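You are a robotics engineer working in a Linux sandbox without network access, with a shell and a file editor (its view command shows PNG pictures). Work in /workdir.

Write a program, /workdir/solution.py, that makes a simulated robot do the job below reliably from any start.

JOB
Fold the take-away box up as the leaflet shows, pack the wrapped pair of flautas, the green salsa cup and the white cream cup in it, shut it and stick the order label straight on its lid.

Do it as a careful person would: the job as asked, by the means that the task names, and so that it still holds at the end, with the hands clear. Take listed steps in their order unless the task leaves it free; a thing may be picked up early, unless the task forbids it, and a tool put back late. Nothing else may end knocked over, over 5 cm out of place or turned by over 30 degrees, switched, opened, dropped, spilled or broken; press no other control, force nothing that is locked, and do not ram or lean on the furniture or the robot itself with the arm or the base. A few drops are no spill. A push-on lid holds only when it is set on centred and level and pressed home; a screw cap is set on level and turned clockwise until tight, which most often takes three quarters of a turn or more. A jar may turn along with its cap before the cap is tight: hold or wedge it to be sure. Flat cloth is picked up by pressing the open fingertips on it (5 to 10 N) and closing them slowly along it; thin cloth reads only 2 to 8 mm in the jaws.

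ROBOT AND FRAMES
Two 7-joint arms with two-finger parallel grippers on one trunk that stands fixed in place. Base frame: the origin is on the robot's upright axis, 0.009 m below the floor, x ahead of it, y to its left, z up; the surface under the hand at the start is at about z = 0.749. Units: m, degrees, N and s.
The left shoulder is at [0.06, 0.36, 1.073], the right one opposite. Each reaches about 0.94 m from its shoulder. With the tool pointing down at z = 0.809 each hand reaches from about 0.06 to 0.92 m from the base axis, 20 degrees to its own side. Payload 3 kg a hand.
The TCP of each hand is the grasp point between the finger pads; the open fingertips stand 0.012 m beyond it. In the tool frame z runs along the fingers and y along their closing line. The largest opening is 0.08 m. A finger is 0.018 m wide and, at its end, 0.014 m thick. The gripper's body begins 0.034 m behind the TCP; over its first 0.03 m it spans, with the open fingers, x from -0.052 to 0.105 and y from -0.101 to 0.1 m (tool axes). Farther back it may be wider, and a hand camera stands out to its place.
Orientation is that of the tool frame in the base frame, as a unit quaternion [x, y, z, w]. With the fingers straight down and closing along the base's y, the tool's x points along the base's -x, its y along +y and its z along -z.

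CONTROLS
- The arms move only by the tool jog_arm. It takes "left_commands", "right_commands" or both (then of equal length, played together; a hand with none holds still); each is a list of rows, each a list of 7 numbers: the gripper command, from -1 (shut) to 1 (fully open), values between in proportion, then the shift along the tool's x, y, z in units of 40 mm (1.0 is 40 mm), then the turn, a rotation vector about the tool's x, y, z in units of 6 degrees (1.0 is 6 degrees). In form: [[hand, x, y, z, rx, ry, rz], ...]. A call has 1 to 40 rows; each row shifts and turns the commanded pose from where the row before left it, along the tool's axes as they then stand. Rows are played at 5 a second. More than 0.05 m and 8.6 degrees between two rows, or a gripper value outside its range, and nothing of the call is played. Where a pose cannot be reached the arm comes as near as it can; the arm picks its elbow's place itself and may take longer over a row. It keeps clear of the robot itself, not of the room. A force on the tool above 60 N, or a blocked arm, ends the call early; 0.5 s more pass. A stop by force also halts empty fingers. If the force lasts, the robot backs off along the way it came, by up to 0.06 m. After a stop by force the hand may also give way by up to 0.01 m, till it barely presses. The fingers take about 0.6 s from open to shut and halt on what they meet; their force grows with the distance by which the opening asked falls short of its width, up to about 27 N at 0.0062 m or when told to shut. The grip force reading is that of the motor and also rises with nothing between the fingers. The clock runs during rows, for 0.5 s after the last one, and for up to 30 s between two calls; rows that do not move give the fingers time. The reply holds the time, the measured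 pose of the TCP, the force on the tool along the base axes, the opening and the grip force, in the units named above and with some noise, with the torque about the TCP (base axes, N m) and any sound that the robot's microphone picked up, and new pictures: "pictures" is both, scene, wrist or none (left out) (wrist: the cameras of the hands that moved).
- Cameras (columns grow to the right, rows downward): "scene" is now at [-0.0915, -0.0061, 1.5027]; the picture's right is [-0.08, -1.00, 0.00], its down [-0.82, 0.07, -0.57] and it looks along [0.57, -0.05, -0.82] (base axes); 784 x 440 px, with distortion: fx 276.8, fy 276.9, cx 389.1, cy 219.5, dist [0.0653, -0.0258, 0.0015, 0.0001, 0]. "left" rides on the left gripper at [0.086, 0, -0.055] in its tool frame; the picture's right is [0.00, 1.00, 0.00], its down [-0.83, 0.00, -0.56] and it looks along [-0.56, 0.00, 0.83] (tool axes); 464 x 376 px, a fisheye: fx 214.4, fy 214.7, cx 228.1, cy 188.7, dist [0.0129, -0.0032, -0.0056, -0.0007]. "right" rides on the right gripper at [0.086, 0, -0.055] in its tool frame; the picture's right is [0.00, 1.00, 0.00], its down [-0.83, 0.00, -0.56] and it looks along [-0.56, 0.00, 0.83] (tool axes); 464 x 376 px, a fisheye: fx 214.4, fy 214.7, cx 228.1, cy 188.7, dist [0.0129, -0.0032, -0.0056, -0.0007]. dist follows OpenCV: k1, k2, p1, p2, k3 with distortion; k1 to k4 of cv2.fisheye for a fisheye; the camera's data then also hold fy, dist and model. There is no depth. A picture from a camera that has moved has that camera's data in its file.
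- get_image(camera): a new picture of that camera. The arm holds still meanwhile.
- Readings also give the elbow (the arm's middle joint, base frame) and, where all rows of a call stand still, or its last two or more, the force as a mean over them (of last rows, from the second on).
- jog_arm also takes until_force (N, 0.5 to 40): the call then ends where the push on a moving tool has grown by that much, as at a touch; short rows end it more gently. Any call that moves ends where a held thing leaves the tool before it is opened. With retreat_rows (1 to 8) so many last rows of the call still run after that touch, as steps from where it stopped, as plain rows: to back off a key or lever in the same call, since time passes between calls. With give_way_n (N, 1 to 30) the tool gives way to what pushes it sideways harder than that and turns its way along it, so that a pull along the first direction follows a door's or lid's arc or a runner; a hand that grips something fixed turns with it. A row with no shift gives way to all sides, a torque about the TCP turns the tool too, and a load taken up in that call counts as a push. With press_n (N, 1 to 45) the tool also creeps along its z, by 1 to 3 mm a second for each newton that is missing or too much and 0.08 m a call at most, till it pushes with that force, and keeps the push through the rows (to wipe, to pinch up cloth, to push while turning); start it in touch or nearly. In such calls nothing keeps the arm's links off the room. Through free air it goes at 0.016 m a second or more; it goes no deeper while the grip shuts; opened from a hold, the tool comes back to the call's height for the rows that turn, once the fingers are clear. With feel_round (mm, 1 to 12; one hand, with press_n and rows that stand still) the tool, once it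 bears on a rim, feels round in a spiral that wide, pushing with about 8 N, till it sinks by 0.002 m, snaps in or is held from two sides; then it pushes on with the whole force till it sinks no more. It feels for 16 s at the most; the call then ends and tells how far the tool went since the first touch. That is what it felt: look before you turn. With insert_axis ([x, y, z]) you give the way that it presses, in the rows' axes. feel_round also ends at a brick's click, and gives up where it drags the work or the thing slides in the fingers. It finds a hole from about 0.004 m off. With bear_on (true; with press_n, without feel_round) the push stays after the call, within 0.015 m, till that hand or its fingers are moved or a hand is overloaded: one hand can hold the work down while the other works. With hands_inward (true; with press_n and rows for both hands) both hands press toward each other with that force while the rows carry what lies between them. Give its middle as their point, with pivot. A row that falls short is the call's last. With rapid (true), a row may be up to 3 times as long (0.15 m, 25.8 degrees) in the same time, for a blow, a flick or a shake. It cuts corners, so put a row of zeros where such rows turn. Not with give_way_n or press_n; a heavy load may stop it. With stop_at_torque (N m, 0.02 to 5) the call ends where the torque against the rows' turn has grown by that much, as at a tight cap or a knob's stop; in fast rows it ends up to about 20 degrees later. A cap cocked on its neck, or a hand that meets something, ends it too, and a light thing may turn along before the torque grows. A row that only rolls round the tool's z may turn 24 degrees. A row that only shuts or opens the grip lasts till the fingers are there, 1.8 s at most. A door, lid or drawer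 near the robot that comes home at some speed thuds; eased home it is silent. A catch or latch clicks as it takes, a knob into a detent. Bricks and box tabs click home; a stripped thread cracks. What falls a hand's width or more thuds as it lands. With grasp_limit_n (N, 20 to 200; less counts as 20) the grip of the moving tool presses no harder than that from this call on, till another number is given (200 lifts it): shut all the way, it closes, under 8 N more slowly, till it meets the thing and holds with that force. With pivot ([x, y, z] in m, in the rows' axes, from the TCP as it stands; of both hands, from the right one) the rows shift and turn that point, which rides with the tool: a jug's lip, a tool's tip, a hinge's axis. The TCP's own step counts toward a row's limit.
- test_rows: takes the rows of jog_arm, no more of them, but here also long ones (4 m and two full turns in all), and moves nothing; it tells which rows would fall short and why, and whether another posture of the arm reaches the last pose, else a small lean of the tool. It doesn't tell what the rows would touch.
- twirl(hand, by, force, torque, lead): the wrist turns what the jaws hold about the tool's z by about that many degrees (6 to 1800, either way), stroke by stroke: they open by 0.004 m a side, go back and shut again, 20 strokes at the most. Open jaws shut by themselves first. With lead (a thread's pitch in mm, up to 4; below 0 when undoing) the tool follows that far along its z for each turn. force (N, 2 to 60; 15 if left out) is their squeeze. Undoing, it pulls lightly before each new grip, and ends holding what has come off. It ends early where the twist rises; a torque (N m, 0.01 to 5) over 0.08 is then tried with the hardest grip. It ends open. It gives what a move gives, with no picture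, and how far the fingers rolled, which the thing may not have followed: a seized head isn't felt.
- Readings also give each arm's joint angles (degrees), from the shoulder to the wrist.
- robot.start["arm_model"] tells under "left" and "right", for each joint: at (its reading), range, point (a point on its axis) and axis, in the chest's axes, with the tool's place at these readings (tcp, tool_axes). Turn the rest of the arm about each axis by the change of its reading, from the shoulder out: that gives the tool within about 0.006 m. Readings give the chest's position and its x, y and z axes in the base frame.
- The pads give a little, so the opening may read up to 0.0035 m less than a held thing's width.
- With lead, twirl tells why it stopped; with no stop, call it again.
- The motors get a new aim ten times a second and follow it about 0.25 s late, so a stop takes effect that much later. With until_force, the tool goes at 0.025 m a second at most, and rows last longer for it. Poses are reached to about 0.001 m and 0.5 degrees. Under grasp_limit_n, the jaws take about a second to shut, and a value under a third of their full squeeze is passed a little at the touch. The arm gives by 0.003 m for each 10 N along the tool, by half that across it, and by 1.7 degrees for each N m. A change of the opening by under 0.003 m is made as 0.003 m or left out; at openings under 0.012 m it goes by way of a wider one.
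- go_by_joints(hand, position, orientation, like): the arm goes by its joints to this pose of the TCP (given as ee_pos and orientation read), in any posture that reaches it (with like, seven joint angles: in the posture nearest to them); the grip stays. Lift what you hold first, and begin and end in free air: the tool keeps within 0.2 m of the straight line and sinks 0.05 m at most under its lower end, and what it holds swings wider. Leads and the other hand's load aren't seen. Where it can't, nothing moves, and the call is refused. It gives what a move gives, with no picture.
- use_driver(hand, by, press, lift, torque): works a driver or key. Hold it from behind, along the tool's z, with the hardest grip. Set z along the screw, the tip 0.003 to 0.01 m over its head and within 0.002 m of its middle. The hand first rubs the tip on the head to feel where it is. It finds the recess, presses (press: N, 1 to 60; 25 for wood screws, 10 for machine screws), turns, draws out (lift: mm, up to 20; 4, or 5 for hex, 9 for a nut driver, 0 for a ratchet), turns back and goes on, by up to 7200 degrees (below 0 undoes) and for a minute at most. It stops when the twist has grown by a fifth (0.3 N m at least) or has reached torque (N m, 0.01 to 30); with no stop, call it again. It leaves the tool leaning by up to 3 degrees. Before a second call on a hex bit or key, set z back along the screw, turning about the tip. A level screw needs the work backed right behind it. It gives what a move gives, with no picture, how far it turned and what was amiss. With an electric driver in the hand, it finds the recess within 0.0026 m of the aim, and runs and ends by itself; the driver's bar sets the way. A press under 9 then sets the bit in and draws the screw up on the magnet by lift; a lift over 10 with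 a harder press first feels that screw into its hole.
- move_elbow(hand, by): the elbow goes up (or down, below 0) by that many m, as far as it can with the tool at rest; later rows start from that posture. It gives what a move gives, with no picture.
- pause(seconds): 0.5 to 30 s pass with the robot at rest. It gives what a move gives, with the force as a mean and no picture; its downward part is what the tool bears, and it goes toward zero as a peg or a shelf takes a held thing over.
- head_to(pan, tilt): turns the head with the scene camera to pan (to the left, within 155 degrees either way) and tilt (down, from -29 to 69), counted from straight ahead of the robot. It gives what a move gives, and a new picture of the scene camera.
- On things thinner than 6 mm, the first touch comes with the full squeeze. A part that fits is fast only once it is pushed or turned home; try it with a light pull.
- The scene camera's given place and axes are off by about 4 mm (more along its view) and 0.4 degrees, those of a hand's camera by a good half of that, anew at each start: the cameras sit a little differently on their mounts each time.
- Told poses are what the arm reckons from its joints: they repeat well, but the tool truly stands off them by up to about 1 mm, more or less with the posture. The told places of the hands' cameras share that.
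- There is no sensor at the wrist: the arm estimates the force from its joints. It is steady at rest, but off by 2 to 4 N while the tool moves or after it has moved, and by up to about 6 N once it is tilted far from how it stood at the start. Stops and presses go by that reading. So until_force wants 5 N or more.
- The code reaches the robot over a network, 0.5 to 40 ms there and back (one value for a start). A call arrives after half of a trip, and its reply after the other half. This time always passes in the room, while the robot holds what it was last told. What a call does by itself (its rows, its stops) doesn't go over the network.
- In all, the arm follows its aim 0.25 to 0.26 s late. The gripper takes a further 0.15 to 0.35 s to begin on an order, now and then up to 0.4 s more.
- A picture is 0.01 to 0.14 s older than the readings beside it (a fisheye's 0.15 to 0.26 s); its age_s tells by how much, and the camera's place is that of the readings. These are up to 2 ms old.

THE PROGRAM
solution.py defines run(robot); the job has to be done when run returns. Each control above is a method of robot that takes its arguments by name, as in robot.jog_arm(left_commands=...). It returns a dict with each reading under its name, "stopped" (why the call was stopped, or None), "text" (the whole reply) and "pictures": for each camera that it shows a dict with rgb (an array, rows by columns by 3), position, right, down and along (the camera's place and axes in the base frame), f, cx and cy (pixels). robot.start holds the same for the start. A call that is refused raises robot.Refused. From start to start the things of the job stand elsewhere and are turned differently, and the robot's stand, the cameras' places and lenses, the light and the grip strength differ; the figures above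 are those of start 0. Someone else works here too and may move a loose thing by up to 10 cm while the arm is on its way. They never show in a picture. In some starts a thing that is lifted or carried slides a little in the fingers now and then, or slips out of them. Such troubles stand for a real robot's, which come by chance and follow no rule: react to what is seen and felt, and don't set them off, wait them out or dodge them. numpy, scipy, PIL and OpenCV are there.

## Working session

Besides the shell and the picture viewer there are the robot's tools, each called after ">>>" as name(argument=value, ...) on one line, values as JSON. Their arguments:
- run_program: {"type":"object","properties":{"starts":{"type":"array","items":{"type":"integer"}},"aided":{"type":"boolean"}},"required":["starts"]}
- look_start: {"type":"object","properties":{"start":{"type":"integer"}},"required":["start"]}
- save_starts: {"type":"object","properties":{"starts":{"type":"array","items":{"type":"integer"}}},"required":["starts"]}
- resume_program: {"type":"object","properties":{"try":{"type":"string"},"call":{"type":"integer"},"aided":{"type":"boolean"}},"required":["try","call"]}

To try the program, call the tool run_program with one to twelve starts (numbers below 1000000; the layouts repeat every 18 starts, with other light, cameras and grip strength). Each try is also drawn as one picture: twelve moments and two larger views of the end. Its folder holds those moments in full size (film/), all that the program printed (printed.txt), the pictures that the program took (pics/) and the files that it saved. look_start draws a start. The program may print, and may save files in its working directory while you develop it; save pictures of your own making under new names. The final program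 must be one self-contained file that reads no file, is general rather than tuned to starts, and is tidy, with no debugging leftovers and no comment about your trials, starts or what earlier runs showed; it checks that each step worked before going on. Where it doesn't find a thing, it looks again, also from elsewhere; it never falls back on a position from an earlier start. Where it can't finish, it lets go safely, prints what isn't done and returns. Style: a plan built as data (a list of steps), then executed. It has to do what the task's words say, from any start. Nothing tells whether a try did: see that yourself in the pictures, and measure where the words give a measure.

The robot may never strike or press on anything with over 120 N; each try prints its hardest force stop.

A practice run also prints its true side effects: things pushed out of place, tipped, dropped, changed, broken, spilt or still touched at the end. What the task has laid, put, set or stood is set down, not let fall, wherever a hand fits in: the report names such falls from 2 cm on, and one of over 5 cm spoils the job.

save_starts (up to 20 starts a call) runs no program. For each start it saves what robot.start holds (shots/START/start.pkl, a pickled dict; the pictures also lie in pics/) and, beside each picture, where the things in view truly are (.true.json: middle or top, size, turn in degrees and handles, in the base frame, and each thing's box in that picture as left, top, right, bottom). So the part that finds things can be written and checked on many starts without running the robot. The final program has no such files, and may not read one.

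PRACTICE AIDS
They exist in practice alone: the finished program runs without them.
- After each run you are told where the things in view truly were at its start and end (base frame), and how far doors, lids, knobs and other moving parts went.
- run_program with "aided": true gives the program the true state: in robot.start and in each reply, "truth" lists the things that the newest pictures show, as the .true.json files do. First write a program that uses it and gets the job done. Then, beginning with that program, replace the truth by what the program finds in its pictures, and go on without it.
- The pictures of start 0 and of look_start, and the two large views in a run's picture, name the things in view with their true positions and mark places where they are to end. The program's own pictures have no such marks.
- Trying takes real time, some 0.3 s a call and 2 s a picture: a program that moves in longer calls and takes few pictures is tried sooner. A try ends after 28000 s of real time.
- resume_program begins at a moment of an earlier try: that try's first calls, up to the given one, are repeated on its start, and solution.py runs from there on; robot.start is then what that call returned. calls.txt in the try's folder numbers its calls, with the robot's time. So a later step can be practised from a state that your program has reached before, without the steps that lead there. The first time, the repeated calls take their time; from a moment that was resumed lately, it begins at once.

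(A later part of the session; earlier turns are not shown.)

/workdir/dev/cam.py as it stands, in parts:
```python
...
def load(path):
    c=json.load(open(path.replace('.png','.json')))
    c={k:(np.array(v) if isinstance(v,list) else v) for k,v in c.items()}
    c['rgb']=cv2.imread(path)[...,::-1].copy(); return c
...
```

```bash
cd /workdir && cat src/d_sight.py src/e_find.py
```

```text
# ---------------------------------------------------------------- pictures

def ramp(value, low, high):
    return np.clip((value - low) / (high - low), 0, 1)


def rectangle(x0, x1, y0, y1, z=0.0):
    return np.array([(x0, y0, z), (x1, y0, z), (x1, y1, z), (x0, y1, z)], float)


def disc(radius, z=0.0):
    angles = np.arange(0, 360, 10)
    return np.stack([radius * cos(angles), radius * sin(angles), np.full(len(angles), z)], 1)


def hand_blocks(opening):
    """Point clouds, in tool axes from the fingertips, whose hulls enclose a hand."""
    def block(xs, ys, ups):
        return np.array([(x, y, -up) for x in xs for y in ys for up in ups], float)

    half = opening / 2
    parts = [block((-20, 19), (y, y + 26), (47, 110)) for y in range(-104, 104, 26)]
    for s in (-1, 1):
        parts.append(np.vstack([block((-11, 11), (s * (half - 2), s * (half + 15)), (-2,)),
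                                block((-12, 12), (s * (half - 2), s * (half + 28)), (35, 50))]))
    return parts, [block((-55, 45), (-45, 45), (50, 280)), block((30, 112), (-18, 18), (55, 110))]


class View:
    """A picture with its camera. The mount holds the camera's shift and turn from its told place."""

    def __init__(self, camera, picture, mount, hands):
        self.camera, self.lens, self.mount = camera, picture, mount
        self.rgb = cv2.GaussianBlur(np.asarray(picture['rgb'], np.float32), (0, 0), 0.7)
        self.position = 1000 * np.asarray(picture['position'], float)
        self.axes = np.array([picture['right'], picture['down'], picture['along']], float)
        self.paints = {}
        rows, columns = np.indices(self.rgb.shape[:2])
        inside = np.hypot(columns - picture['cx'], rows - picture['cy']) < picture['f'] * 1.06
        self.clear = np.float32(inside | (picture['model'] != 'fisheye'))
        for name, hand in hands.items():
            near, far = hand_blocks(hand.opening)
            for part in near if name == camera else near + far:
                points = hand.place + part @ hand.axes.T
                if np.all((points - self.position) @ self.axes[2] > -20):
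                    cv2.fillConvexPoly(self.clear, cv2.convexHull(np.int32(self.project(points))), 0.0)

    def project(self, points, mount=None):
        mount = self.mount if mount is None else mount
        ray = (np.asarray(points, float) - self.position) @ self.axes.T - mount[:3]
        x, y, z = np.moveaxis(ray - np.cross(np.radians(mount[3:]), ray), -1, 0)
        k = self.lens['dist']
        if self.lens['model'] == 'fisheye':
            r = np.hypot(x, y) + 1e-9
            angle = np.arctan2(r, z)
            scale = angle * np.polyval([*k[::-1], 1], np.minimum(angle, 1.3) ** 2) / r
            x, y = x * scale, y * scale
        else:
            z = np.maximum(z, np.hypot(x, y) / 20 + 1e-6)
            x, y = x / z, y / z
            r2 = np.minimum(x * x + y * y, 3.0)
            scale = np.polyval([k[4], k[1], k[0], 1], r2) + 2 * k[2] * y + 2 * k[3] * x
            x, y = x * scale + k[3] * r2, y * scale + k[2] * r2
        return np.stack([self.lens['f'] * x + self.lens['cx'], self.lens['fy'] * y + self.lens['cy']], -1)

    def paint(self, name):
        """How much each pixel is of the named colour, from 0 to 1."""
        if name not in self.paints:
            self.paints[name] = np.float32(PAINTS[name](*np.moveaxis(self.rgb + 4, -1, 0)))
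        return self.paints[name]

    def plan(self, image, grid):
        """The image as seen at a grid of points, and where it is known."""
        pixels = self.project(grid)
        return sample(image, pixels), sample(self.clear, pixels)


def sample(image, pixels):
    return cv2.remap(image, np.float32(pixels[..., 0]), np.float32(pixels[..., 1]), cv2.INTER_LINEAR)


def greyness(r, g, b):
    return np.minimum(np.minimum(r, g), b) / np.maximum(np.maximum(r, g), b)


def filled(paint):
    return np.maximum(paint, ndimage.binary_erosion(ndimage.binary_fill_holes(paint > 0.4)))


def roughness(image):
    return cv2.blur(np.abs(image - cv2.GaussianBlur(image, (0, 0), 4)), (9, 9))


PAINTS = {
    'green': lambda r, g, b: ramp(1 - np.maximum(r, b) / g, 0.05, 0.15),
    'lime': lambda r, g, b: ramp(g / r, 0.9, 1.0) * ramp(1 - b / g, 0.12, 0.28) * ramp(r / b, 1.0, 1.15),
    'pink': lambda r, g, b: filled(ramp(r / g, 1.2, 1.35) * ramp((r - g) / np.maximum(r - b, 1), 0.68, 0.8)),
    'orange': lambda r, g, b: ramp(1 - b / r, 0.38, 0.6) * ramp(g / b, 1.15, 1.35) * ramp(r / g, 1.1, 1.25),
    'white': lambda r, g, b: ramp(greyness(r, g, b), 0.72, 0.86) * ramp(g, 60, 200),
    'dim white': lambda r, g, b: ramp(greyness(r, g, b), 0.62, 0.78) * ramp(r, 25, 55),
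    'pale': lambda r, g, b: ramp(g / np.maximum(r, b), 0.8, 0.95) * ramp(r, 60, 130),
    'checked': lambda r, g, b: ramp(roughness(g / r), 0.04, 0.1) * ramp(cv2.blur(r / np.maximum(g, b), (9, 9)), 1.05, 1.15),
    'grey': lambda r, g, b: ramp(greyness(r + 25, g + 25, b + 25), 0.68, 0.9),
    'light': lambda r, g, b: np.minimum(np.minimum(r, g), b) / 255,
}


def level_grid(middle, reach, cell):
    """Points of a level plane around the middle; rows run along x, columns along y."""
    xs, ys = (cell * np.arange(-(n // cell), n // cell + 1) for n in np.broadcast_to(reach, 2))
    return np.stack([*np.meshgrid(xs, ys, indexing='ij'), np.zeros((len(xs), len(ys)))], -1) + middle


def scan(views, pattern, middle, reach, yaws=(0,), cell=2.0):
    """Slides and turns a pattern over a level plane. Gives the best frame and its score.

    The pattern lists (paint, polygons, margin, weight): the polygons are to show the paint,
    and a margin around them is not.
    """
    size = cell * np.ceil(max(np.linalg.norm(np.vstack(polygons), axis=1).max() + margin
                              for _, polygons, margin, _ in pattern) / cell)
    places, grid = level_grid(middle, reach, cell), level_grid(middle, np.add(reach, size), cell)
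    eye = np.mean([view.position for view in views], 0) - middle
    maps = {}
    for paint in {part[0] for part in pattern}:
        seen, known = np.swapaxes([view.plan(view.paint(paint), grid) for view in views], 0, 1)
        maps[paint] = ((seen * known).sum(0) + 0.003) / (known.sum(0) + 0.01)
    best = (None, -np.inf)
    for yaw in yaws:
        scores = 0
        for paint, polygons, margin, weight in pattern:
            outside = np.ones((2 * round(size / cell) + 1,) * 2, np.uint8)
            for polygon in polygons:
                rays = polygon @ rz(yaw).T - eye
                flat = eye - rays * eye[2] / np.minimum(rays[:, 2:], -eye[2] / 4)
                cv2.fillPoly(outside, [np.int32(np.round((flat[:, 1::-1] + size) / cell * 16))], 0, shift=4)
            distance = cell * cv2.distanceTransform(outside, cv2.DIST_L2, 5)
            inner, ring = distance == 0, (distance > 0) & (distance <= margin)
            template = np.float32(inner / inner.sum() - ring / max(ring.sum(), 1))
            scores = scores + weight * cv2.matchTemplate(maps[paint], template, cv2.TM_CCORR)
        if scores.max() > best[1]:
            best = Frame(*places[np.unravel_index(scores.argmax(), scores.shape)], yaw), float(scores.max())
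    return best


def trace(view, polygons, paint, reach):
    """Follows the outline of some polygons in a picture and finds the edge that is near it.

    Gives for each find its blend of the polygons' corners, the edge's pixel and the normal,
    and how many places were tried.
    """
    corners = np.vstack(polygons)
    ends = np.cumsum([len(polygon) for polygon in polygons])
    following = np.concatenate([np.roll(ring, -1) for ring in np.split(np.arange(len(corners)), ends[:-1])])
    counts = np.ceil(np.linalg.norm(corners[following] - corners, axis=1) / 7 + 1e-6).astype(int)
    first = np.repeat(np.arange(len(corners)), counts)
    starts = np.concatenate([np.arange(n) / n for n in counts])[:, None]
    own, rise = np.eye(len(corners))[first], np.eye(len(corners))[following[first]] - np.eye(len(corners))[first]
    blend = own + (starts + 0.5 / counts[first, None]) * rise
    begins, pixels = view.project((own + starts * rise) @ corners), view.project(blend @ corners)
    normals = (pixels - begins)[:, ::-1] * (1, -1)
    normals /= np.linalg.norm(normals, axis=1, keepdims=True) + 1e-9

    cover = np.zeros([3 * n for n in view.clear.shape], np.uint8)
    for ring in np.split(begins, np.cumsum(counts)[ends[:-1] - 1]):
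        cv2.fillPoly(cover, [np.int32(np.round(ring * 24))], 255, shift=3)
    near = sample(cover, 3 * (pixels[:, None] + np.array([-5, -3, -0.7, 0.7, 3, 5])[:, None] * normals[:, None])) > 127
    outward, inward = near[:, :2].all(1) & ~near[:, 3:].any(1), near[:, 4:].all(1) & ~near[:, :3].any(1)
    normals[inward] *= -1
    offsets = np.arange(-reach - 3, reach + 3.1, 0.5)
    lines = pixels[:, None] + offsets[:, None] * normals[:, None]
    known = ndimage.minimum_filter1d(sample(view.clear, lines), 13) > 0.99
    tried = (outward | inward) & known[:, len(offsets) // 2]

    colours = sample(view.rgb, lines)
    if paint:
        shares = sample(view.paint(paint), lines)
        steps = (shares[:, :-12] + shares[:, 4:-8] - shares[:, 8:-4] - shares[:, 12:]) / 2
    else:
        steps = np.sqrt(np.linalg.norm(np.log((colours[:, 3:-9] + 20) / (colours[:, 9:-3] + 20)), axis=2)) * 1.5
    steps = steps * known[:, 6:-6]
    pick = np.argmax(steps * (1 - 0.3 * np.abs(offsets[6:-6]) / reach), 1)
    each = np.arange(len(pick))
    window = colours[each[:, None], pick[:, None] + np.arange(13)]
    contrast = window[:, 0] - window[:, -1]
    mix = np.einsum('ijk,ik->ij', window - window[:, -1:], contrast) / (np.sum(contrast ** 2, 1, keepdims=True) + 1e-6)
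    edges = pixels + (offsets[pick] + 0.5 * (np.clip(mix, 0, 1).sum(1) - 0.5))[:, None] * normals
    found = tried & (steps[each, pick] > 0.4)
    return blend[found], edges[found], normals[found], int(tried.sum())


class Fit:
    """Fits a shape's outline to the edges in some pictures.

    The shape makes polygons from the values; the slack tells how far each value may be off.
    It finds the values, their spread and the share of the outline that lies on an edge.
    The mounts of the cameras named in adjust are fitted too.
    """

    def __init__(self, views, shape, guess, slack, paint=None, reaches=(14, 8, 4, 3), adjust=()):
        count = len(guess)
        prior = np.concatenate([guess, np.zeros(6 * len(adjust))])
        slack = np.concatenate([slack, np.tile([2, 2, 3, 0.2, 0.2, 0.2], len(adjust))])
        change = np.zeros(len(prior))

        def misses(change):
            values = prior + slack * change
            corners = np.vstack(shape(values[:count]))
            mounts = dict(zip(adjust, values[count:].reshape(-1, 6)))
            return np.concatenate([np.sum((view.project(blend @ corners, mounts.get(view.camera)) - edges) * normals, 1)
                                   for view, (blend, edges, normals, _) in zip(views, finds)])

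        for reach in reaches:
            finds = [trace(view, shape((prior + slack * change)[:count]), paint, reach) for view in views]
            for _ in range(4):
                miss = misses(change)
                slopes = np.stack([(misses(change + 1e-3 * unit) - miss) / 1e-3 for unit in np.eye(len(change))], 1)
                weighted = slopes.T / (1 + (miss / (0.3 * reach)) ** 2) / max(4, reach)
                firmness = weighted @ slopes + np.eye(len(change))
                change = change - np.linalg.solve(firmness, weighted @ miss + change)
        values = prior + slack * change
        self.values, self.mounts = values[:count], dict(zip(adjust, values[count:].reshape(-1, 6)))
        self.spread = (slack * np.sqrt(np.diag(np.linalg.inv(firmness))))[:count]
        self.share = np.sum(np.abs(misses(change)) < 2) / max(sum(find[3] for find in finds), 20)


# ---------------------------------------------------------------- finding the things

BOARD, FOOD_HEIGHT, FLAUTAS_WIDTH, FEEDER_HEIGHT = 8.0, 25.0, 50.0, 75.0
FLAUTAS, SALSA, CREAM = 'flautas', 'salsa cup', 'cream cup'
LABEL = rectangle(-57, 57, -38, 38)
FEEDER = rectangle(-34, 85, -60, 60)
FLAUTA_ENDS = [rectangle(-64, -32, -24, 24), rectangle(32, 64, -24, 24)]
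PATTERNS = {
    'label': [('grey', [LABEL, FEEDER, FEEDER - (0, 0, FEEDER_HEIGHT)], 30, 0.5), ('light', [LABEL], 14, 1.0)],
    'board': [('pink', [rectangle(-86, 86, -101, 101)], 20, 1.0)],
    FLAUTAS: [('orange', FLAUTA_ENDS, 9, 0.6), ('checked', [rectangle(-25, 25, -25, 25, 8)], 14, 0.5)],
    SALSA: [('lime', [disc(27)], 9, 0.7), ('lime', [disc(17)], 0, -0.4), ('white', [disc(18)], 8, 0.3),
            ('pale', [disc(27)], 9, 0.3)],
    CREAM: [('white', [disc(27)], 9, 1.0), ('lime', [disc(27)], 0, -1.5)],
}
PACKED_PATTERNS = {
    FLAUTAS: PATTERNS[FLAUTAS],
    SALSA: [('dim white', [disc(18)], 6, 1.0)],
    CREAM: [('dim white', [disc(27)], 6, 1.0)],
}


def box_faces(frame, angles):
    return [frame.to_base(face) for skin in (-CARD / 2, CARD / 2) for face in folded(angles, skin)]


def hanging_label(droop, sag):
    """The label's outline from a level grip on its near right corner: it droops along and sags across."""
    slopes = droop * (1 - (1 - ramp(np.arange(12), 0.8, 11)) ** 3)
    spine = np.cumsum([(-9, 0, 0)] + [9.5 * np.array((cos(slope), 0, -sin(slope))) for slope in slopes], 0)
    return np.vstack([spine - (0, 12, 0), spine[::-1] + (0, 64, 0)]) @ rx(-sag).T


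def find_table_edge(views, height):
    """A frame on the table's near edge, with x into the table: the straight step in colour that all views share."""
    grid = level_grid((345, -50, height), (165, 330), 3.0)
    steps, weights = 0, 0.5
    for view in views:
        colours, known = view.plan(np.log(view.rgb + 30), grid)
        step, known = colours[4:] - colours[:-4], known[4:] * known[:-4]
        steps, weights = steps + known * np.minimum(np.linalg.norm(step, axis=2) + step[..., 0], 0.5), weights + known
    steps, across = np.float32(steps / weights), grid[0, :, 1] - grid[0, :, 1].mean()
    best = (None, 0.15)
    for yaw in np.arange(-15, 15.1, 0.5):
        rows = np.arange(len(steps))[:, None] - across * np.tan(np.radians(yaw)) / 3
        along = sample(steps, np.stack([np.indices(rows.shape)[1], rows], -1))
        scores = ndimage.uniform_filter1d(np.percentile(along, 25, axis=1), 3)
        if scores.max() > best[1]:
            best = Frame(*grid[scores.argmax() + 2].mean(0), yaw), scores.max()
    return best[0]


def rim(polygon):
    """Points all along a polygon's outline."""
    return np.vstack(np.linspace(polygon, np.roll(polygon, -1, 0), 40))


class Eyes:
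    """Takes pictures and keeps what they told about the things."""

    def __init__(self, robot, arms):
        self.robot, self.arms = robot, arms
        self.mounts = {camera: np.zeros(6) for camera in ('scene', 'left', 'right')}
        self.box, self.creases = None, {}
        self.label, self.board, self.food = None, None, {}

    def views_in(self, reply):
        hands = {name: self.arms.measured(side, self.arms.width(side)) for side, name in NAME.items()}
        return [View(camera, picture, self.mounts[camera], hands) for camera, picture in reply['pictures'].items()]

    def look(self, *cameras):
        self.arms.rest(0.5)
        return [view for camera in cameras for view in self.views_in(self.robot.get_image(camera=camera))]

    def find_blank(self, views):
        frame, score = scan(views, [('green', folded({}), 25, 1)], (500, 0, 745), (300, 450), range(-180, 180, 5), 5.0)
        if score > 0.6:
            self.box = frame
            self.gauge([view for view in views if view.camera != 'scene'], 15)
        return self.box

    def gauge(self, views, height_slack):
        """Fits the flat blank and the mounts of the hand cameras to views from several sides."""
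        fit = Fit(views, lambda values: box_faces(Frame(*values), {}), [*self.box.origin, self.box.yaw],
                  [20, 20, height_slack, 6], 'green', adjust=('left', 'right'))
        if fit.share < 0.8:
            raise Trouble('the views of the flat box do not agree')
        self.box = Frame(*fit.values)
        for camera, mount in fit.mounts.items():
            self.mounts[camera][:] = mount

    def find_box(self, views, *loose):
        """Measures the box's place and the angles of the named creases. Tells how far the place was off."""
        def shape(values):
            return box_faces(Frame(*values[:2], old.origin[2], values[2]), {**self.creases, **dict(zip(loose, values[3:]))})

        def fit_from(frame, bent=1.0):
            return Fit(views, shape, [*frame.origin[:2], frame.yaw, *[bent * self.creases.get(name, 0) for name in loose]],
                       [10, 10, 4] + [12] * len(loose), 'green')

        old = self.box
        fit = fit_from(old)
        if fit.share < 0.8:
            faces = folded(self.creases)
            lift = (0, 0, np.vstack(faces)[:, 2].mean())
            frame, _ = scan(views[:1], [('green', [face - lift for face in faces], 25, 1)], old.origin + lift, 130,
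                            old.yaw + np.arange(-45, 46, 5), 4.0)
            fit = max(fit, fit_from(frame), key=lambda f: f.share)
            sprung_back = max((fit_from(old, bent) for bent in (0.75, 0.5, 0.25)), key=lambda f: f.share)
            fit = sprung_back if sprung_back.share > fit.share + 0.1 else fit
        if fit.share < 0.5:
            raise Trouble('the box does not look as it should')
        self.box = Frame(*fit.values[:2], old.origin[2], fit.values[2])
        self.creases.update(zip(loose, fit.values[3:]))
        return self.box.gap(old)

    def find_board(self, views, middle, reach=160):
        """The corners of the board that the food lies on."""
        def shape(values):
            x, y, yaw, length, width = values
            return [Frame(x, y, middle[2], yaw).to_base(rectangle(-length, length, -width, width, z)) for z in (0, -BOARD)]

        frame, score = scan(views, PATTERNS['board'], middle, reach, range(-90, 90, 6), 5.0)
        if score < 0.35:
            return None
        fit = Fit(views, shape, [*frame.origin[:2], frame.yaw, 86, 101], [15, 15, 6, 10, 10], 'pink', (24, 14, 8, 4))
        return shape(fit.values)[0]

    def find_food(self, views, name, middle, reach, patterns=PATTERNS):
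        """The frame of a piece of food, with the origin under its middle, at the given middle's height."""
        lift = (0, 0, 0.6 * FOOD_HEIGHT if name == FLAUTAS else FOOD_HEIGHT)
        frame, score = scan(views, patterns[name], np.add(middle, lift), reach, range(-90, 90, 6) if name == FLAUTAS else (0,))
        if score < 0.33:
            return None
        frame, _ = scan(views, patterns[name], frame.origin, 8, frame.yaw + np.arange(-6, 7) if name == FLAUTAS else (0,), 1.0)
        return Frame(*(frame.origin - lift), frame.yaw)

    def measure_cup(self, views, frame):
        """The diameter of a cup's lid."""
        fits = [Fit(views, lambda values: [disc(values[3])[::2] * 1.008 + values[:3]],
                    [*frame.to_base((0, 0, FOOD_HEIGHT - 1.5)), radius], [4, 4, 2, 4], reaches=(6, 4, 3))
                for radius in (31, 29, 27, 25)]
        return 2 * max(fits, key=lambda fit: fit.share - ramp(abs(fit.values[3] - 27.5), 4, 8)).values[3]

    def find_label(self, views, middle, reach=160):
        """The frame of the label on its feeder, with x toward its far end."""
        frame, score = scan(views, PATTERNS['label'], middle, reach, range(-72, 73, 4), 4.0)
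        if score < 0.35:
            return None
        return frame if views[0].camera == 'scene' else self.fit_label(views, frame)

    def fit_label(self, views, frame):
        fit = Fit(views, lambda values: [Frame(*values[:2], frame.origin[2], values[2]).to_base(LABEL)],
                  [*frame.origin[:2], frame.yaw], [8, 8, 5], reaches=(10, 5, 3))
        return Frame(*fit.values[:2], frame.origin[2], fit.values[2]) if fit.share > 0.4 else None

    def find_held_label(self, views, grip):
        """The frame in which the label hangs; it is that of the grip if the label has not slid."""
        fits = [Fit(views, lambda values: [Frame(*values[:2], grip.origin[2], values[2]).to_base(hanging_label(*values[3:]))],
                    [*grip.origin[:2], grip.yaw + turn, 17, 8], [8, 8, 6, 6, 3], 'pale', (24, 14, 8, 4, 3))
                for turn in (0, -12, 12)]
        fit = max(fits, key=lambda fit: round(fit.share, 1))
        return Frame(*fit.values[:2], grip.origin[2], fit.values[2]) if fit.share > 0.6 else None
```

```bash
cd /workdir && cat dev/vt.py dev/tail2.py dev/st.sh dev/sum.sh; ls runs | tail -14; ls runs/095_start57* 
```

```text
"""helpers for offline vision tests"""
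import sys, pickle, glob, json, time, numpy as np, cv2
sys.path.insert(0,'/workdir/dev')
from cols import truth
for f in sorted(glob.glob('/workdir/src/*.py')): exec(compile(open(f).read(),f,'exec'))
np.set_printoptions(precision=1,suppress=True,linewidth=200)
def hands_of(r):
    out={}
    for n in ('left','right'):
        ax=Rotation.from_quat(r[n+'_orientation']).as_matrix()
        out[n]=Aim(1000*np.array(r[n+'_ee_pos'])+12*ax[:,2],ax@DOWN,1000*r[n+'_gripper_width'])
    return out
def start_views(s):
    r=pickle.load(open(f'/workdir/shots/{s}/start.pkl','rb'))
    return {c:View(c,p,np.zeros(6),hands_of(r)) for c,p in r['pictures'].items()}
def draw(v,polys=(),paint=None,sc=1.5,txt='',reach=3,fill=None):
    im=cv2.resize(np.uint8((v.rgb/255)**.8*255*(.5+.5*v.clear[...,None]))[...,::-1],None,fx=sc,fy=sc,interpolation=cv2.INTER_CUBIC)
    if fill: im[...,2]=np.maximum(im[...,2],cv2.resize(np.uint8(255*v.paint(fill)),im.shape[1::-1]))
    px=lambda p:tuple(np.int32(((p+.5)*sc-.5)*8).tolist())
    for P in polys:
        q=v.project(np.vstack([np.linspace(a,b,8) for a,b in zip(P,np.roll(P,-1,0))]))
        l=im.copy(); cv2.polylines(l,[np.int32(((q+.5)*sc-.5)*8)],True,(255,0,255),1,cv2.LINE_AA,3); im=cv2.addWeighted(l,.5,im,.5,0)
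    if len(polys) and paint!='no':
        b,e,n,_=trace(v,polys,paint,reach)
        for p in e: cv2.circle(im,px(p),10,(0,0,255),-1,cv2.LINE_AA,3)
    if v.camera!='scene': im=im[::-1,::-1].copy()
    cv2.putText(im,txt,(4,16),0,.5,(0,255,255),1); return im
def sheet(ims,cols=3,out='/workdir/tmp/m.png'):
    h=max(i.shape[0] for i in ims); w=max(i.shape[1] for i in ims); g=np.zeros((-(-len(ims)//cols)*h,cols*w,3),np.uint8)
    for k,im in enumerate(ims): g[k//cols*h:k//cols*h+im.shape[0],k%cols*w:k%cols*w+im.shape[1]]=im
    cv2.imwrite(out,g)
def load_look(f):
    d=pickle.load(open(f,'rb'))
    def mk(c,v): x=object.__new__(c); vars(x).update(v); return x
    hands={n:mk(Aim,v) for n,v in d['hands'].items()}
    d['views']=[View(c,p,d['mounts'][c].copy(),hands) for c,p in d['pics'].items()]
    d['box']=d['box'] and mk(Frame,d['box']); d['file']=f; return d


# ---- dev only
import pickle, base64, copy, traceback
np.set_printoptions(precision=1, suppress=True, linewidth=200)
LOG = open('log.txt', 'w')
CUR = [0, '']
def log(*a): print(*a, file=LOG, flush=True)
def short(n): return ''.join(w[0] for w in n.split()[2:]).upper()
TRUE_NAME = {FLAUTAS: 'wrapped pair of flautas', SALSA: 'green salsa cup', CREAM: 'white cream cup'}
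CREASE = {'front': 'FW', 'back': 'BW', 'lid': 'L', 'tuck': 'TF', **{f'{s} {p}': s[0].upper() + c for s in ('left', 'right') for p, c in
          (('front ear', 'FE'), ('back ear', 'BE'), ('wing', 'LW'), ('outer', 'OW'), ('top', 'WT'), ('inner', 'IW'))}}
class Spy:
    def __init__(s, r): s.r = r; s.n = 0; s.T = {}; s.all = {t['name']: t for t in r.start.get('truth', [])}; s.start = r.start; s.Refused = r.Refused; s.fake = type(r).__name__ == 'Fake'
    def __getattr__(s, k):
        def f(**kw):
            s.n += 1; o = getattr(s.r, k)(**kw)
            if k == 'go_by_joints': log('   by joints', kw['hand'], fmt(o[kw['hand'] + '_joint angles']), o['stopped'])
            if k == 'get_image': s.T.update({t['name']: t for t in o.get('truth', [])}); s.all.update(s.T)
            return o
        return f
def fmt(a): return '[' + ' '.join('%.0f' % x for x in a) + ']'
def true_box(T, near):
    b = T.get('take-away box'); ang = {short(t['name']): t['now'] for t in T.values() if 'now' in t}
    F = None
    if b and b['tilt'] < 5: F = Frame(*1000 * np.array(b['centre'][:2]), near.origin[2], near.yaw + wrap(b['yaw'] + 90 - near.yaw, 180))
    for n, off in (('front wall', (-61.5, 0)), ('back wall', (61.5, 0)), ('right outer wall', (0, -98.3)), ('left outer wall', (0, 98.3))):
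        t = T.get('take-away box ' + n)
        if t and not F and not b:
            yaw = near.yaw + wrap(np.degrees(np.arctan2(t['axis'][1], t['axis'][0])) - near.yaw, 90)
            F = Frame(*(1000 * np.array(t['pivot'][:2]) - rz(yaw)[:2, :2] @ off), near.origin[2], yaw)
    l = T.get('take-away box lid')
    if F and l and 'BW' not in ang:
        d = F.from_base(1000 * np.array(l['pivot'])); ang['BW'] = np.degrees(np.arctan2(d[2] - 1.3, d[0] - 61.5))
    for n in ('left', 'right'):
        e = T.get('take-away box %s back ear' % n)
        if F and e and 'BW' not in ang:
            d = F.from_base(1000 * np.array(e['centre'])); ang['BW'] = np.degrees(np.arctan2(d[2] - 1.3, d[0] - 61.5) - np.arctan2(27.5 * sin(e['now']), 30.7))
    return F, ang
def state_line(T, F):
    if F is None: return ''
    G, ang = true_box(T, F); b = T.get('take-away box'); o = []
    if b: o.append('box%s y%.0f t%s' % (fmt(F.from_base(1000 * np.array(b['centre']))), wrap(b['yaw'] + 90 - F.yaw, 180), b['tilt']))
    elif G: o.append('box~%s y%.0f' % (fmt(F.from_base(G.origin)[:2]), G.yaw - F.yaw))
    o += sorted('%s=%.0f' % kv for kv in ang.items() if abs(kv[1]) > 1.5 and (abs(kv[1] - 90) > 1.5 or kv[0] in ('BW', 'L')))
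    for h in 'LR':
        if h + 'WT' in ang and h + 'IW' in ang and 'lock' in CUR[1] and (h == 'L') == ('left' in CUR[1]):
            a = np.cumsum([ang.get(h + 'OW', 90), ang[h + 'WT'], ang[h + 'IW']]); o.append('tab[%.1f %.1f]' % (98.3 + cos(a) @ (63, 6.7, 62.5), 1.3 + sin(a) @ (63, 6.7, 62.5)))
    for k, n in (*TRUE_NAME.items(), ('label', 'order label')):
        t = T.get(n)
        if t and (np.abs(F.from_base(1000 * np.array(t['centre']))[1]) < 120 or t['tilt'] > 3): o.append('%s%s y%.0f t%s' % (k[:5], fmt(F.from_base(1000 * np.array(t['centre']))), wrap(t['yaw'] + 90 - F.yaw, 180), t['tilt']))
    return ' '.join(o)
def run(robot):
    spy = Spy(robot); job = Job(spy); A, E = job.arms, job.eyes; cur = CUR; looks = []
    if spy.fake: globals()['need'] = job.feel_flautas = lambda *a: None
    move0, look0, box0, food0, label0, fitl0, gauge0 = A.move, E.look, E.find_box, E.find_food, E.find_label, E.fit_label, E.gauge
    def move(paths, frame=BASE, **kw):
        try: return move0(paths, frame, **kw)
        finally:
            known = ('stops so far', 't:', 'left_', 'right_', 'chest', 'head', 'left joints', 'right joints')
            ex = ' | '.join(l[:200] for l in A.reading['text'].split('\n') if l and not l.startswith(known))
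            ex = re.sub(r'the force on the tool changed by as much.*', 'TOUCH', ex); o = []
            for h, p in paths.items():
                a = frame.aim(p[-1]); m = A.measured(h); d = frame.from_base(m.at(a.point)) - p[-1].place; f = A.force(h) @ rz(frame.yaw)
                o.append('%s%s%s w%.1f%s%s' % (NAME[h][0].upper(), fmt(p[-1].place), ' d' + fmt(d) if np.abs(d).max() > 1.6 else '', A.width(h), ' g%.0f' % A.reading[NAME[h] + '_grasp_force'] if A.reading[NAME[h] + '_grasp_force'] > 2 and A.width(h) > 4 else '', ' F' + fmt(f) if np.abs(f).max() > 5 else ''))
                print(h, list(m.place), Rotation.from_matrix(m.axes).as_quat().tolist(), list(A.reading[NAME[h] + '_joint angles']), file=open('joints.txt', 'a'))
            st = ''
            if cur[0] in VERBOSE and not spy.fake:
                spy.T = {}; spy.get_image(camera=NAME[h]); st = ':: ' + state_line(spy.T, E.box)
            log(' t%.0f' % A.reading['t'], ' '.join(o), ex, st)
    def look(*c):
        spy.T = {}
        if spy.fake: return []
        V = look0(*c); log('   look', len(looks), *c, state_line(spy.T, E.box))
        looks.append(1); hands = {n: vars(A.measured(h, A.width(h))) for h, n in NAME.items()}
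        pickle.dump(dict(step=cur[:], pics={v.camera: v.lens for v in V}, hands=hands, T=spy.T, mounts=E.mounts, box=E.box and vars(E.box), creases=E.creases), open('look%03d.pkl' % (len(looks) - 1), 'wb'))
        return V
    def find_box(V, *loose, **kw):
        if spy.fake: E.creases.update({n: E.creases.get(n, 0) for n in loose}); return 0
        old = E.box; oldc = dict(E.creases); G, ang = true_box(spy.T, old)
        try: r = box0(V, *loose, **kw)
        except Trouble as e:
            log('   SIGHT FAILED', e); r = 0
            if 'box' not in TRUST: raise
        log('   box', fmt([*E.box.origin[:2], E.box.yaw]), 'moved %.0f' % r, 'err %s' % np.r_[G.from_base(E.box.origin)[:2], E.box.yaw - G.yaw] if G else '', ' '.join('%s %.0f/%.0f' % (CREASE[n], E.creases.get(n, 0), ang.get(CREASE[n], np.nan)) for n in loose))
        if 'box' in TRUST:
            E.creases.update({n: ang.get(CREASE[n], oldc.get(n, 0)) for n in loose})
            if not G: E.box = old; r = 0
            elif G.gap(E.box) > 2: E.box = G; r = G.gap(old)
        return r
    def thing(n, z, dy=0):
        t = spy.all.get(n); return t and Frame(*1000 * np.array(t['centre'][:2]), z, t['yaw'] + dy)
    def find_food(V, name, middle, reach, *p):
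        G = thing(TRUE_NAME[name], middle[2])
        if G and name != FLAUTAS: G.yaw = 0
        if spy.fake and reach == 15: return None
        if spy.fake: return G if np.linalg.norm(G.origin - middle) < 200 else Frame(*middle, 90)
        F = food0(V, name, middle, reach, *p)
        log('   ' + name, F and fmt([*F.origin[:2], F.yaw]), 'err %s' % np.r_[(F.origin - G.origin)[:2], wrap(F.yaw - G.yaw, 180)] if F and G else '')
        return G if 'food' in TRUST and G and reach != 15 else F
    def label_by(f, z):
        def g(V, *a):
            G = thing('order label', z(*a), 90)
            if spy.fake: return G if 'press' not in cur[1] else a[0]
            F = f(V, *a); log('   label', F and fmt([*F.origin[:2], F.yaw]), 'err %s' % np.r_[(F.origin - G.origin)[:2], wrap(F.yaw - G.yaw, 180)] if F and G else '')
            return G if 'label' in TRUST and G else F
        return g
    def gauge(V, k):
        if not V: return
        gauge0(V, k); b = spy.all.get('take-away box')
        log('   gauge', np.r_[E.box.origin, E.box.yaw], 'err %s' % np.r_[E.box.origin - 1000 * np.array([*b['centre'][:2], b['foot_top_z'][0]]), wrap(E.box.yaw - b['yaw'] - 90, 180)] if b else '', E.mounts['left'], E.mounts['right'])
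    board0 = E.find_board
    def find_board(V, middle, reach=160):
        t = spy.all.get('pink prep board'); G = t and thing('pink prep board', middle[2]).to_base(rectangle(*np.outer(t['size'][:2], (-500, 500)).ravel()))
        if spy.fake: return G
        F = board0(V, middle, reach); log('   board', F is not None and fmt(F.mean(0)), 'err %s' % np.linalg.norm(F[:, None] - G, axis=2).min(1) if t and F is not None else '')
        return G if t and 'food' in TRUST else F
    E.find_board = find_board
    held0 = E.find_held_label
    def find_held_label(V, g):
        if spy.fake: return g
        F = held0(V, g); log('   held', F and np.r_[g.from_base(F.origin)[:2], F.yaw - g.yaw]); return F
    E.find_held_label = find_held_label
    cup0 = E.measure_cup
    def measure_cup(V, F):
        if spy.fake: return 55
        D = cup0(V, F); t = spy.all.get('green salsa cup'); log('   cup D %.1f' % D, t and 1000 * t['size'][0], len(V)); return D
    E.measure_cup = measure_cup
    A.move, E.look, E.find_box, E.find_food, E.gauge = move, look, find_box, find_food, gauge
    E.find_label, E.fit_label = label_by(label0, lambda m, *r: m[2]), label_by(fitl0, lambda f, *a: f.origin[2])
    enc = lambda o: ('F', vars(o)) if isinstance(o, Frame) else ('A', vars(o)) if isinstance(o, Aim) else {k: enc(v) for k, v in o.items()} if isinstance(o, dict) else [enc(v) for v in o] if isinstance(o, tuple) else o
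    def dec(o):
        if isinstance(o, tuple) and isinstance(o[0], str): x = object.__new__({'F': Frame, 'A': Aim}[o[0]]); vars(x).update(o[1]); return x
        return {k: dec(v) for k, v in o.items()} if isinstance(o, dict) else tuple(map(dec, o)) if isinstance(o, list) else o
    parts = lambda: [{k: enc(v) for k, v in vars(o).items() if not callable(v) and k not in ('robot', 'arms', 'eyes', 'reading', 'gauge_views')} for o in (job, A, E)]
    if STATE:
        spy.n, S = pickle.loads(base64.b64decode(STATE))
        for o, s in zip((job, A, E), S): vars(o).update(dec(s))
    for i, P in list(enumerate(PLAN))[FIRST:LAST + 1]:
        cur[:] = i, P.what; log('== %d %s @%d' % (i, P.what, spy.n)); pickle.dump((spy.n, parts()), open('state%02d.pkl' % i, 'wb'))
        def action(*a):
            try: P.action(*a)
            except Exception as e:
                log('TROUBLE', e if isinstance(e, Trouble) else traceback.format_exc()); look('left', 'right'); raise
        try: ok = perform(job, P._replace(action=action))
        except Exception: ok = False
        if not ok: log('GAVE UP'); return
        if i == 0: log('   edge', job.edge.origin, job.edge.yaw)
    log('END', state_line(spy.all, E.box))
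# usage: st.sh RUNDIR FROM TO
awk -v a=$2 -v b=${3:-$2} '/^==/{s=$2} s>=a&&s<=b' $(ls -d /workdir/runs/$1* | head -1)/log.txt | tr -s ' ' | cut -c1-260
# short summary of the last N runs: steps reached, troubles, odd replies
for d in $(ls -d /workdir/runs/* | tail -${1:-1}); do echo "#### $(basename $d)"; awk '/^==/{s=$2; w=$0} /TROUBLE|FAILED|stopped|short|thud|crack|Error|reach|clear|cup D/{if($1!="==" && $0 !~ /TOUCH|left the tool/) {sub(/hand out of reach, approached as far as the arm can/,"SHORT"); print s":"substr($0,1,190)}} END{if($1!="END")print w; else print $0}' $d/log.txt | tr -s ' '; done
093_start5
094_start1
095_start54
095_start55
095_start56
095_start57
095_start58
095_start59
095_start60
095_start61
095_start62
095_start63
095_start64
095_start65
calls.txt
film
film.png
joints.txt
log.txt
look000.pkl
look001.pkl
look002.pkl
look003.pkl
look004.pkl
look005.pkl
look006.pkl
look007.pkl
look008.pkl
look009.pkl
look010.pkl
look011.pkl
look012.pkl
look013.pkl
look014.pkl
look015.pkl
look016.pkl
look017.pkl
look018.pkl
look019.pkl
look020.pkl
look021.pkl
look022.pkl
look023.pkl
look024.pkl
look025.pkl
look026.pkl
look027.pkl
look028.pkl
look029.pkl
look030.pkl
look031.pkl
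look032.pkl
look033.pkl
pics
printed.txt
solution.py
state00.pkl
state01.pkl
state02.pkl
state03.pkl
state04.pkl
state05.pkl
state06.pkl
state07.pkl
state08.pkl
state09.pkl
state10.pkl
state11.pkl
state12.pkl
state13.pkl
state14.pkl
state15.pkl
state16.pkl
state17.pkl
state18.pkl
state19.pkl
state20.pkl
state21.pkl
state22.pkl
state23.pkl
state24.pkl
state25.pkl
```

```bash
cd /workdir && sh dev/st.sh 095_start57 25 | head -50; echo; sh dev/st.sh 095_start63 25 | head -36; cat runs/095_start57/printed.txt | head
```

```text
== 25 pack the flautas @209
 t352 L[409 331 927] w79.8 
 by joints left [-0 -22 6 164 3 38 2] None
 look 18 left box[1 2 1] y-0 t0 BW=90 L=-59 RIW=93 RLW=81 RWT=86
 flautas [314 335 85] err [ 0.6 -0.5 0. ]
 salsa cup [409 287 0] err [1.6 0.5 0. ]
 cream cup [415 368 0] err [-0.4 0.5 0. ]
 t360 L[0 0 110] d[-0 3 2] w69.9 left hand out of reach, approached as far as the arm can: row 12 (row 12: joint 4 at its end (1 is at the shoulder); short by 0.004 m and 2.0 degrees) 
 look 19 left box[1 2 1] y-0 t0 BW=90 L=-59 RIW=93 RLW=81 RWT=86
 flautas [314 336 85] err [0.6 0.5 0. ]
 t362 L[0 0 40] w69.9 
 look 20 left box[1 2 1] y-0 t0 BW=90 L=-59 RIW=93 RLW=81 RWT=86
 flautas [314 335 85] err [ 0.6 -0.5 0. ]
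 t364 L[0 0 36] w67.0 
 t366 L[0 0 8] w67.0 
 t369 L[0 0 8] w46.2 
 t371 L[0 0 8] w43.0 
 t373 L[0 0 100] d[0 1 -16] w43.0 left hand out of reach, approached as far as the arm can: row 5 (row 5: joint 4 at its end (1 is at the shoulder); short by 0.016 m and 0.0 degrees) 
TROUBLE the flautas are not in the fingers
 look 21 left right box[1 2 1] y-0 t0 BW=90 L=-59 RIW=93 RLW=81 RWT=86
 t376 L[314 335 887] w43.0 
 t378 L[409 335 927] w80.0 
 by joints left [-32 -26 41 162 26 42 -14] None
 by joints left [-6 -21 12 163 7 38 -1] None
 look 22 left box[1 2 1] y-0 t0 BW=90 L=-59 RIW=93 RLW=81 RWT=86
 flautas [315 336 82] err [ 0.6 0.5 -3. ]
 salsa cup [408 287 0] err [0.6 0.5 0. ]
 cream cup [415 368 0] err [-0.4 0.5 0. ]
 t387 L[0 0 110] d[-0 3 2] w69.9 left hand out of reach, approached as far as the arm can: row 13 (row 13: joint 4 at its end (1 is at the shoulder); short by 0.004 m and 2.0 degrees) 
 look 23 left box[1 2 1] y-0 t0 BW=90 L=-59 RIW=93 RLW=81 RWT=86
 flautas [315 336 -91] err [0.6 0.5 4. ]
 t390 L[0 0 40] w69.9 
 look 24 left box[1 2 1] y-0 t0 BW=90 L=-59 RIW=93 RLW=81 RWT=86
 flautas [315 335 90] err [ 0.6 -0.5 5. ]
 t392 L[0 0 36] w67.0 
 t393 L[0 0 8] w67.0 
 t395 L[0 0 8] w46.0 
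 t397 L[0 0 8] w43.0 
 t398 L[0 0 100] d[-1 2 -10] w43.0 left hand out of reach, approached as far as the arm can: row 5 (row 5: joint 4 at its end (1 is at the shoulder); short by 0.01 m and 0.0 degrees) 
TROUBLE the flautas are not in the fingers
 look 25 left right box[1 2 1] y-0 t0 BW=90 L=-59 RIW=93 RLW=81 RWT=86
 t401 L[316 335 887] w43.0 
 t404 L[409 335 927] w80.0 
 by joints left [-32 -26 40 162 25 42 -14] None
 by joints left [-6 -21 12 163 7 39 -0] None
 look 26 left box[1 2 1] y-0 t0 BW=90 L=-59 RIW=93 RLW=81 RWT=86
 flautas [316 336 82] err [ 0.6 0.5 -4. ]
 salsa cup [408 287 0] err [0.6 0.5 0. ]
 cream cup [415 368 0] err [-0.4 0.5 0. ]
 t412 L[0 0 110] d[-1 2 0] w69.9 

== 25 pack the flautas @214
 t362 L[512 353 938] w79.9 
 look 18 left box[1 1 1] y0 t0 BW=90 L=-59 RIW=99 RLW=81 RWT=80
 flautas [449 337 -74] err [ 1.5 -0.1 -1. ]
 salsa cup [552 327 0] err [-0.5 -0.1 0. ]
 cream cup [530 402 0] err [-0.5 -0.1 0. ]
 t365 L[0 0 110] w69.8 
 look 19 left box[1 1 1] y0 t0 BW=90 L=-59 RIW=99 RLW=81 RWT=80
 flautas [448 338 -74] err [ 0.5 0.9 -1. ]
 t368 L[0 0 40] w69.8 
 look 20 left box[1 1 1] y0 t0 BW=91 RIW=99 RLW=81 RWT=80
 flautas [449 335 -73] err [ 1.5 -2.1 0. ]
 t370 L[0 0 36] w67.0 
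 t372 L[0 0 8] w67.0 
 t374 L[0 0 8] w45.7 
 t376 L[0 0 8] w42.1 
 t378 L[0 0 100] w42.1 
TROUBLE the flautas are not in the fingers
 look 21 left right box[1 1 1] y0 t0 BW=90 L=-59 RIW=99 RLW=81 RWT=80
 t380 L[449 335 906] w42.1 
 t383 L[459 335 938] w79.9 
 look 22 left box[1 1 1] y0 t0 BW=90 L=-59 RIW=99 RLW=81 RWT=80
 flautas [450 336 -78] err [ 1.5 -1.1 -4. ]
 salsa cup [552 327 0] err [-0.5 -0.1 0. ]
 cream cup [530 401 0] err [-0.5 -1.1 0. ]
 t387 L[0 0 110] w69.8 
 look 23 left box[1 1 1] y0 t0 BW=90 L=-59 RIW=99 RLW=81 RWT=80
 flautas [451 338 -71] err [2.5 0.9 3. ]
 t389 L[0 0 40] w69.8 
 look 24 left box[1 1 1] y0 t0 BW=91 RIW=99 RLW=81 RWT=80
 flautas [454 337 -73] err [ 5.5 -0.1 1. ]
 t391 L[0 0 36] w67.0 
 t393 L[0 0 8] w67.0 
 t395 L[0 0 8] w46.1 
 t396 L[0 0 8] w42.1 
 t398 L[0 0 100] w42.1 
Trying to pack the flautas: the flautas are not in the fingers
Trying to pack the flautas: the flautas are not in the fingers
Trying to pack the flautas: the flautas are not in the fingers
Trying to pack the flautas: the flautas are not in the fingers
```

```bash
cd /workdir && for d in runs/08[5-8]* runs/095*; do echo -n "$(basename $d) "; sh dev/st.sh $(basename $d) 25 | grep -E "L\[0 -0 (8|100)\]" | head -4 | awk '{printf "%s %s | ", $5,$6}'; python - <<E
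import pickle,glob
for f in sorted(glob.glob('$d/look*.pkl')):
    d=pickle.load(open(f,'rb'))
    t=d['T'].get('wrapped pair of flautas')
    if t: print([round(1000*x,1) for x in t['size']]); break
else: print()
E
done
```

```text
085_start0 [132.0, 50.0, 26.0]
085_start1 [132.0, 50.0, 26.0]
085_start3 [132.0, 50.0, 26.0]
085_start4 [132.0, 50.0, 26.0]
085_start5 [132.0, 50.0, 26.0]
085_start6 [132.0, 50.0, 26.0]
085_start7 [132.0, 50.0, 26.0]
085_start8 [132.0, 50.0, 26.0]
086_start1 [132.0, 50.0, 26.0]
086_start8 [132.0, 50.0, 26.0]
087_start1 [132.0, 50.0, 26.0]
087_start10 [132.0, 50.0, 26.0]
087_start11 [132.0, 50.0, 26.0]
087_start12 [132.0, 50.0, 26.0]
087_start13 [132.0, 50.0, 26.0]
087_start14 [132.0, 50.0, 26.0]
087_start8 [132.0, 50.0, 26.0]
087_start9 [132.0, 50.0, 26.0]
088_start1 [132.0, 50.0, 26.0]
088_start10 [132.0, 50.0, 26.0]
088_start15 [132.0, 50.0, 26.0]
088_start16 [132.0, 50.0, 26.0]
088_start17 [132.0, 50.0, 26.0]
088_start2 [132.0, 50.0, 26.0]
088_start5 [132.0, 50.0, 26.0]
088_start8 [132.0, 50.0, 26.0]
095_start54 [132.0, 50.0, 26.0]
095_start55 [132.0, 50.0, 26.0]
095_start56 [132.0, 50.0, 26.0]
095_start57 [132.0, 50.0, 26.0]
095_start58 [132.0, 50.0, 26.0]
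095_start59 [132.0, 50.0, 26.0]
095_start60 [132.0, 50.0, 26.0]
095_start61 [132.0, 50.0, 26.0]
095_start62 [132.0, 50.0, 26.0]
095_start63 [132.0, 50.0, 26.0]
095_start64 [132.0, 50.0, 26.0]
095_start65 [132.0, 50.0, 26.0]
```

```bash
cd /workdir && for d in runs/08[5-8]* runs/09[2-5]*; do echo -n "$(basename $d) "; sh dev/st.sh $(basename $d) 25 | grep -E "L\[0 0 (8|100)\]|L\[-20 0 110" | grep -v "w6[0-9]" | head -4 | sed 's/left hand out.*//' | awk '{$1="";printf "%s | ", $0}'; echo; done
```

```text
085_start0  L[0 0 8] w47.5 g8 |  L[0 0 100] w47.5 g7 |  L[-20 0 110] w47.5 g8 | 
085_start1  L[0 0 8] w47.6 g7 |  L[0 0 100] w47.6 g6 |  L[-20 0 110] w47.6 g7 | 
085_start3  L[0 0 8] w48.1 g9 |  L[0 0 100] d[0 1 -17] w48.1 g8 |  L[-20 0 110] w48.1 g9 | 
085_start4  L[0 0 8] w46.8 g8 |  L[0 0 100] w46.8 g8 |  L[-20 0 110] d[1 -0 -2] w46.8 g8 | 
085_start5 
085_start6  L[0 0 8] w47.9 g20 |  L[0 0 100] w47.9 g20 |  L[-20 0 110] w47.9 g20 | 
085_start7  L[0 0 8] w46.4 g3 |  L[0 0 100] w46.4 g4 |  L[-20 0 110] w46.4 g3 | 
085_start8 
086_start1 
086_start8 
087_start1  L[0 0 8] w47.6 g7 |  L[0 0 100] w45.6 |  L[0 0 8] w47.3 g8 |  L[0 0 100] w47.3 g8 | 
087_start10  L[0 0 8] w47.9 g12 |  L[0 0 100] w47.9 g12 |  L[-20 0 110] w47.9 g12 | 
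087_start11  L[0 0 8] w48.3 g10 |  L[0 0 100] w48.3 g10 |  L[-20 0 110] w48.3 g10 | 
087_start12  L[0 0 8] w48.8 g9 |  L[0 0 100] w48.8 g9 |  L[-20 0 110] d[-3 -0 0] w48.8 g9 | 
087_start13  L[0 0 8] w48.6 g12 |  L[0 0 100] w48.6 g12 |  L[-20 0 110] w48.6 g13 | 
087_start14  L[0 0 8] w47.7 g18 |  L[0 0 100] w47.7 g18 |  L[-20 0 110] d[-2 0 0] w47.7 g18 | 
087_start8  L[0 0 8] w47.5 g11 |  L[0 0 100] w47.5 g11 |  L[-20 0 110] w47.5 g11 | 
087_start9  L[0 0 8] w47.9 g9 |  L[0 0 100] w47.9 g8 |  L[-20 0 110] w47.9 g8 | 
088_start1  L[0 0 8] w47.6 g6 |  L[0 0 100] w47.6 g6 |  L[-20 0 110] w47.6 g7 | 
088_start10  L[0 0 8] w47.9 g12 |  L[0 0 100] w47.9 g12 |  L[-20 0 110] w47.9 g12 | 
088_start15  L[0 0 8] w48.0 g7 |  L[0 0 100] w48.0 g7 |  L[-20 0 110] w47.8 g6 | 
088_start16  L[0 0 8] w46.7 g11 |  L[0 0 100] w46.7 g11 |  L[-20 0 110] d[-0 0 -2] w46.7 g11 | 
088_start17  L[0 0 8] w48.5 g13 |  L[0 0 100] w48.5 g12 |  L[-20 0 110] w48.5 g13 | 
088_start2  L[0 0 8] w47.0 g7 |  L[0 0 100] w47.0 g7 |  L[-20 0 110] w47.0 g6 | 
088_start5 
088_start8  L[0 0 8] w47.7 g10 |  L[0 0 100] w47.7 g10 |  L[-20 0 110] w47.7 g10 | 
092_start5 
093_start1  L[0 0 8] w47.6 g7 |  L[0 0 100] w47.6 g7 |  L[-20 0 110] w47.6 g7 | 
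093_start5  L[0 0 8] w47.1 g9 |  L[0 0 100] w47.1 g9 |  L[-20 0 110] w47.1 g9 | 
094_start1  L[0 0 8] w47.6 g7 |  L[0 0 100] w47.6 g6 |  L[-20 0 110] w47.6 g6 | 
095_start54  L[0 0 8] w47.3 g9 |  L[0 0 100] w47.3 g8 |  L[-20 0 110] w47.3 g9 | 
095_start55  L[0 0 8] w47.2 g15 |  L[0 0 100] w47.2 g14 |  L[-20 0 110] w47.2 g15 | 
095_start56  L[0 0 8] w47.8 g16 |  L[0 0 100] w47.8 g16 |  L[-20 0 110] w47.8 g16 | 
095_start57  L[0 0 8] w46.2 |  L[0 0 8] w43.0 |  L[0 0 100] d[0 1 -16] w43.0 |  L[0 0 8] w46.0 | 
095_start58  L[0 0 8] w47.7 g6 |  L[0 0 100] w47.7 g6 |  L[-20 0 110] d[-3 0 0] w47.7 g7 | 
095_start59  L[0 0 8] w47.6 g12 |  L[0 0 100] w47.6 g12 |  L[-20 0 110] d[-2 -0 -2] w47.6 g12 | 
095_start60  L[0 0 8] w46.9 g14 |  L[0 0 100] w46.9 g13 |  L[-20 0 110] w46.9 g14 | 
095_start61  L[0 0 8] w47.3 g11 |  L[0 0 100] w47.3 g12 |  L[-20 0 110] w47.3 g11 | 
095_start62  L[0 0 8] w48.0 g13 |  L[0 0 100] w48.0 g13 |  L[-20 0 110] w48.0 g13 | 
095_start63  L[0 0 8] w45.7 |  L[0 0 8] w42.1 |  L[0 0 100] w42.1 |  L[0 0 8] w46.1 | 
095_start64  L[0 0 8] w47.9 g6 |  L[0 0 100] w47.9 g6 |  L[-20 0 110] w47.9 g6 | 
095_start65 
```

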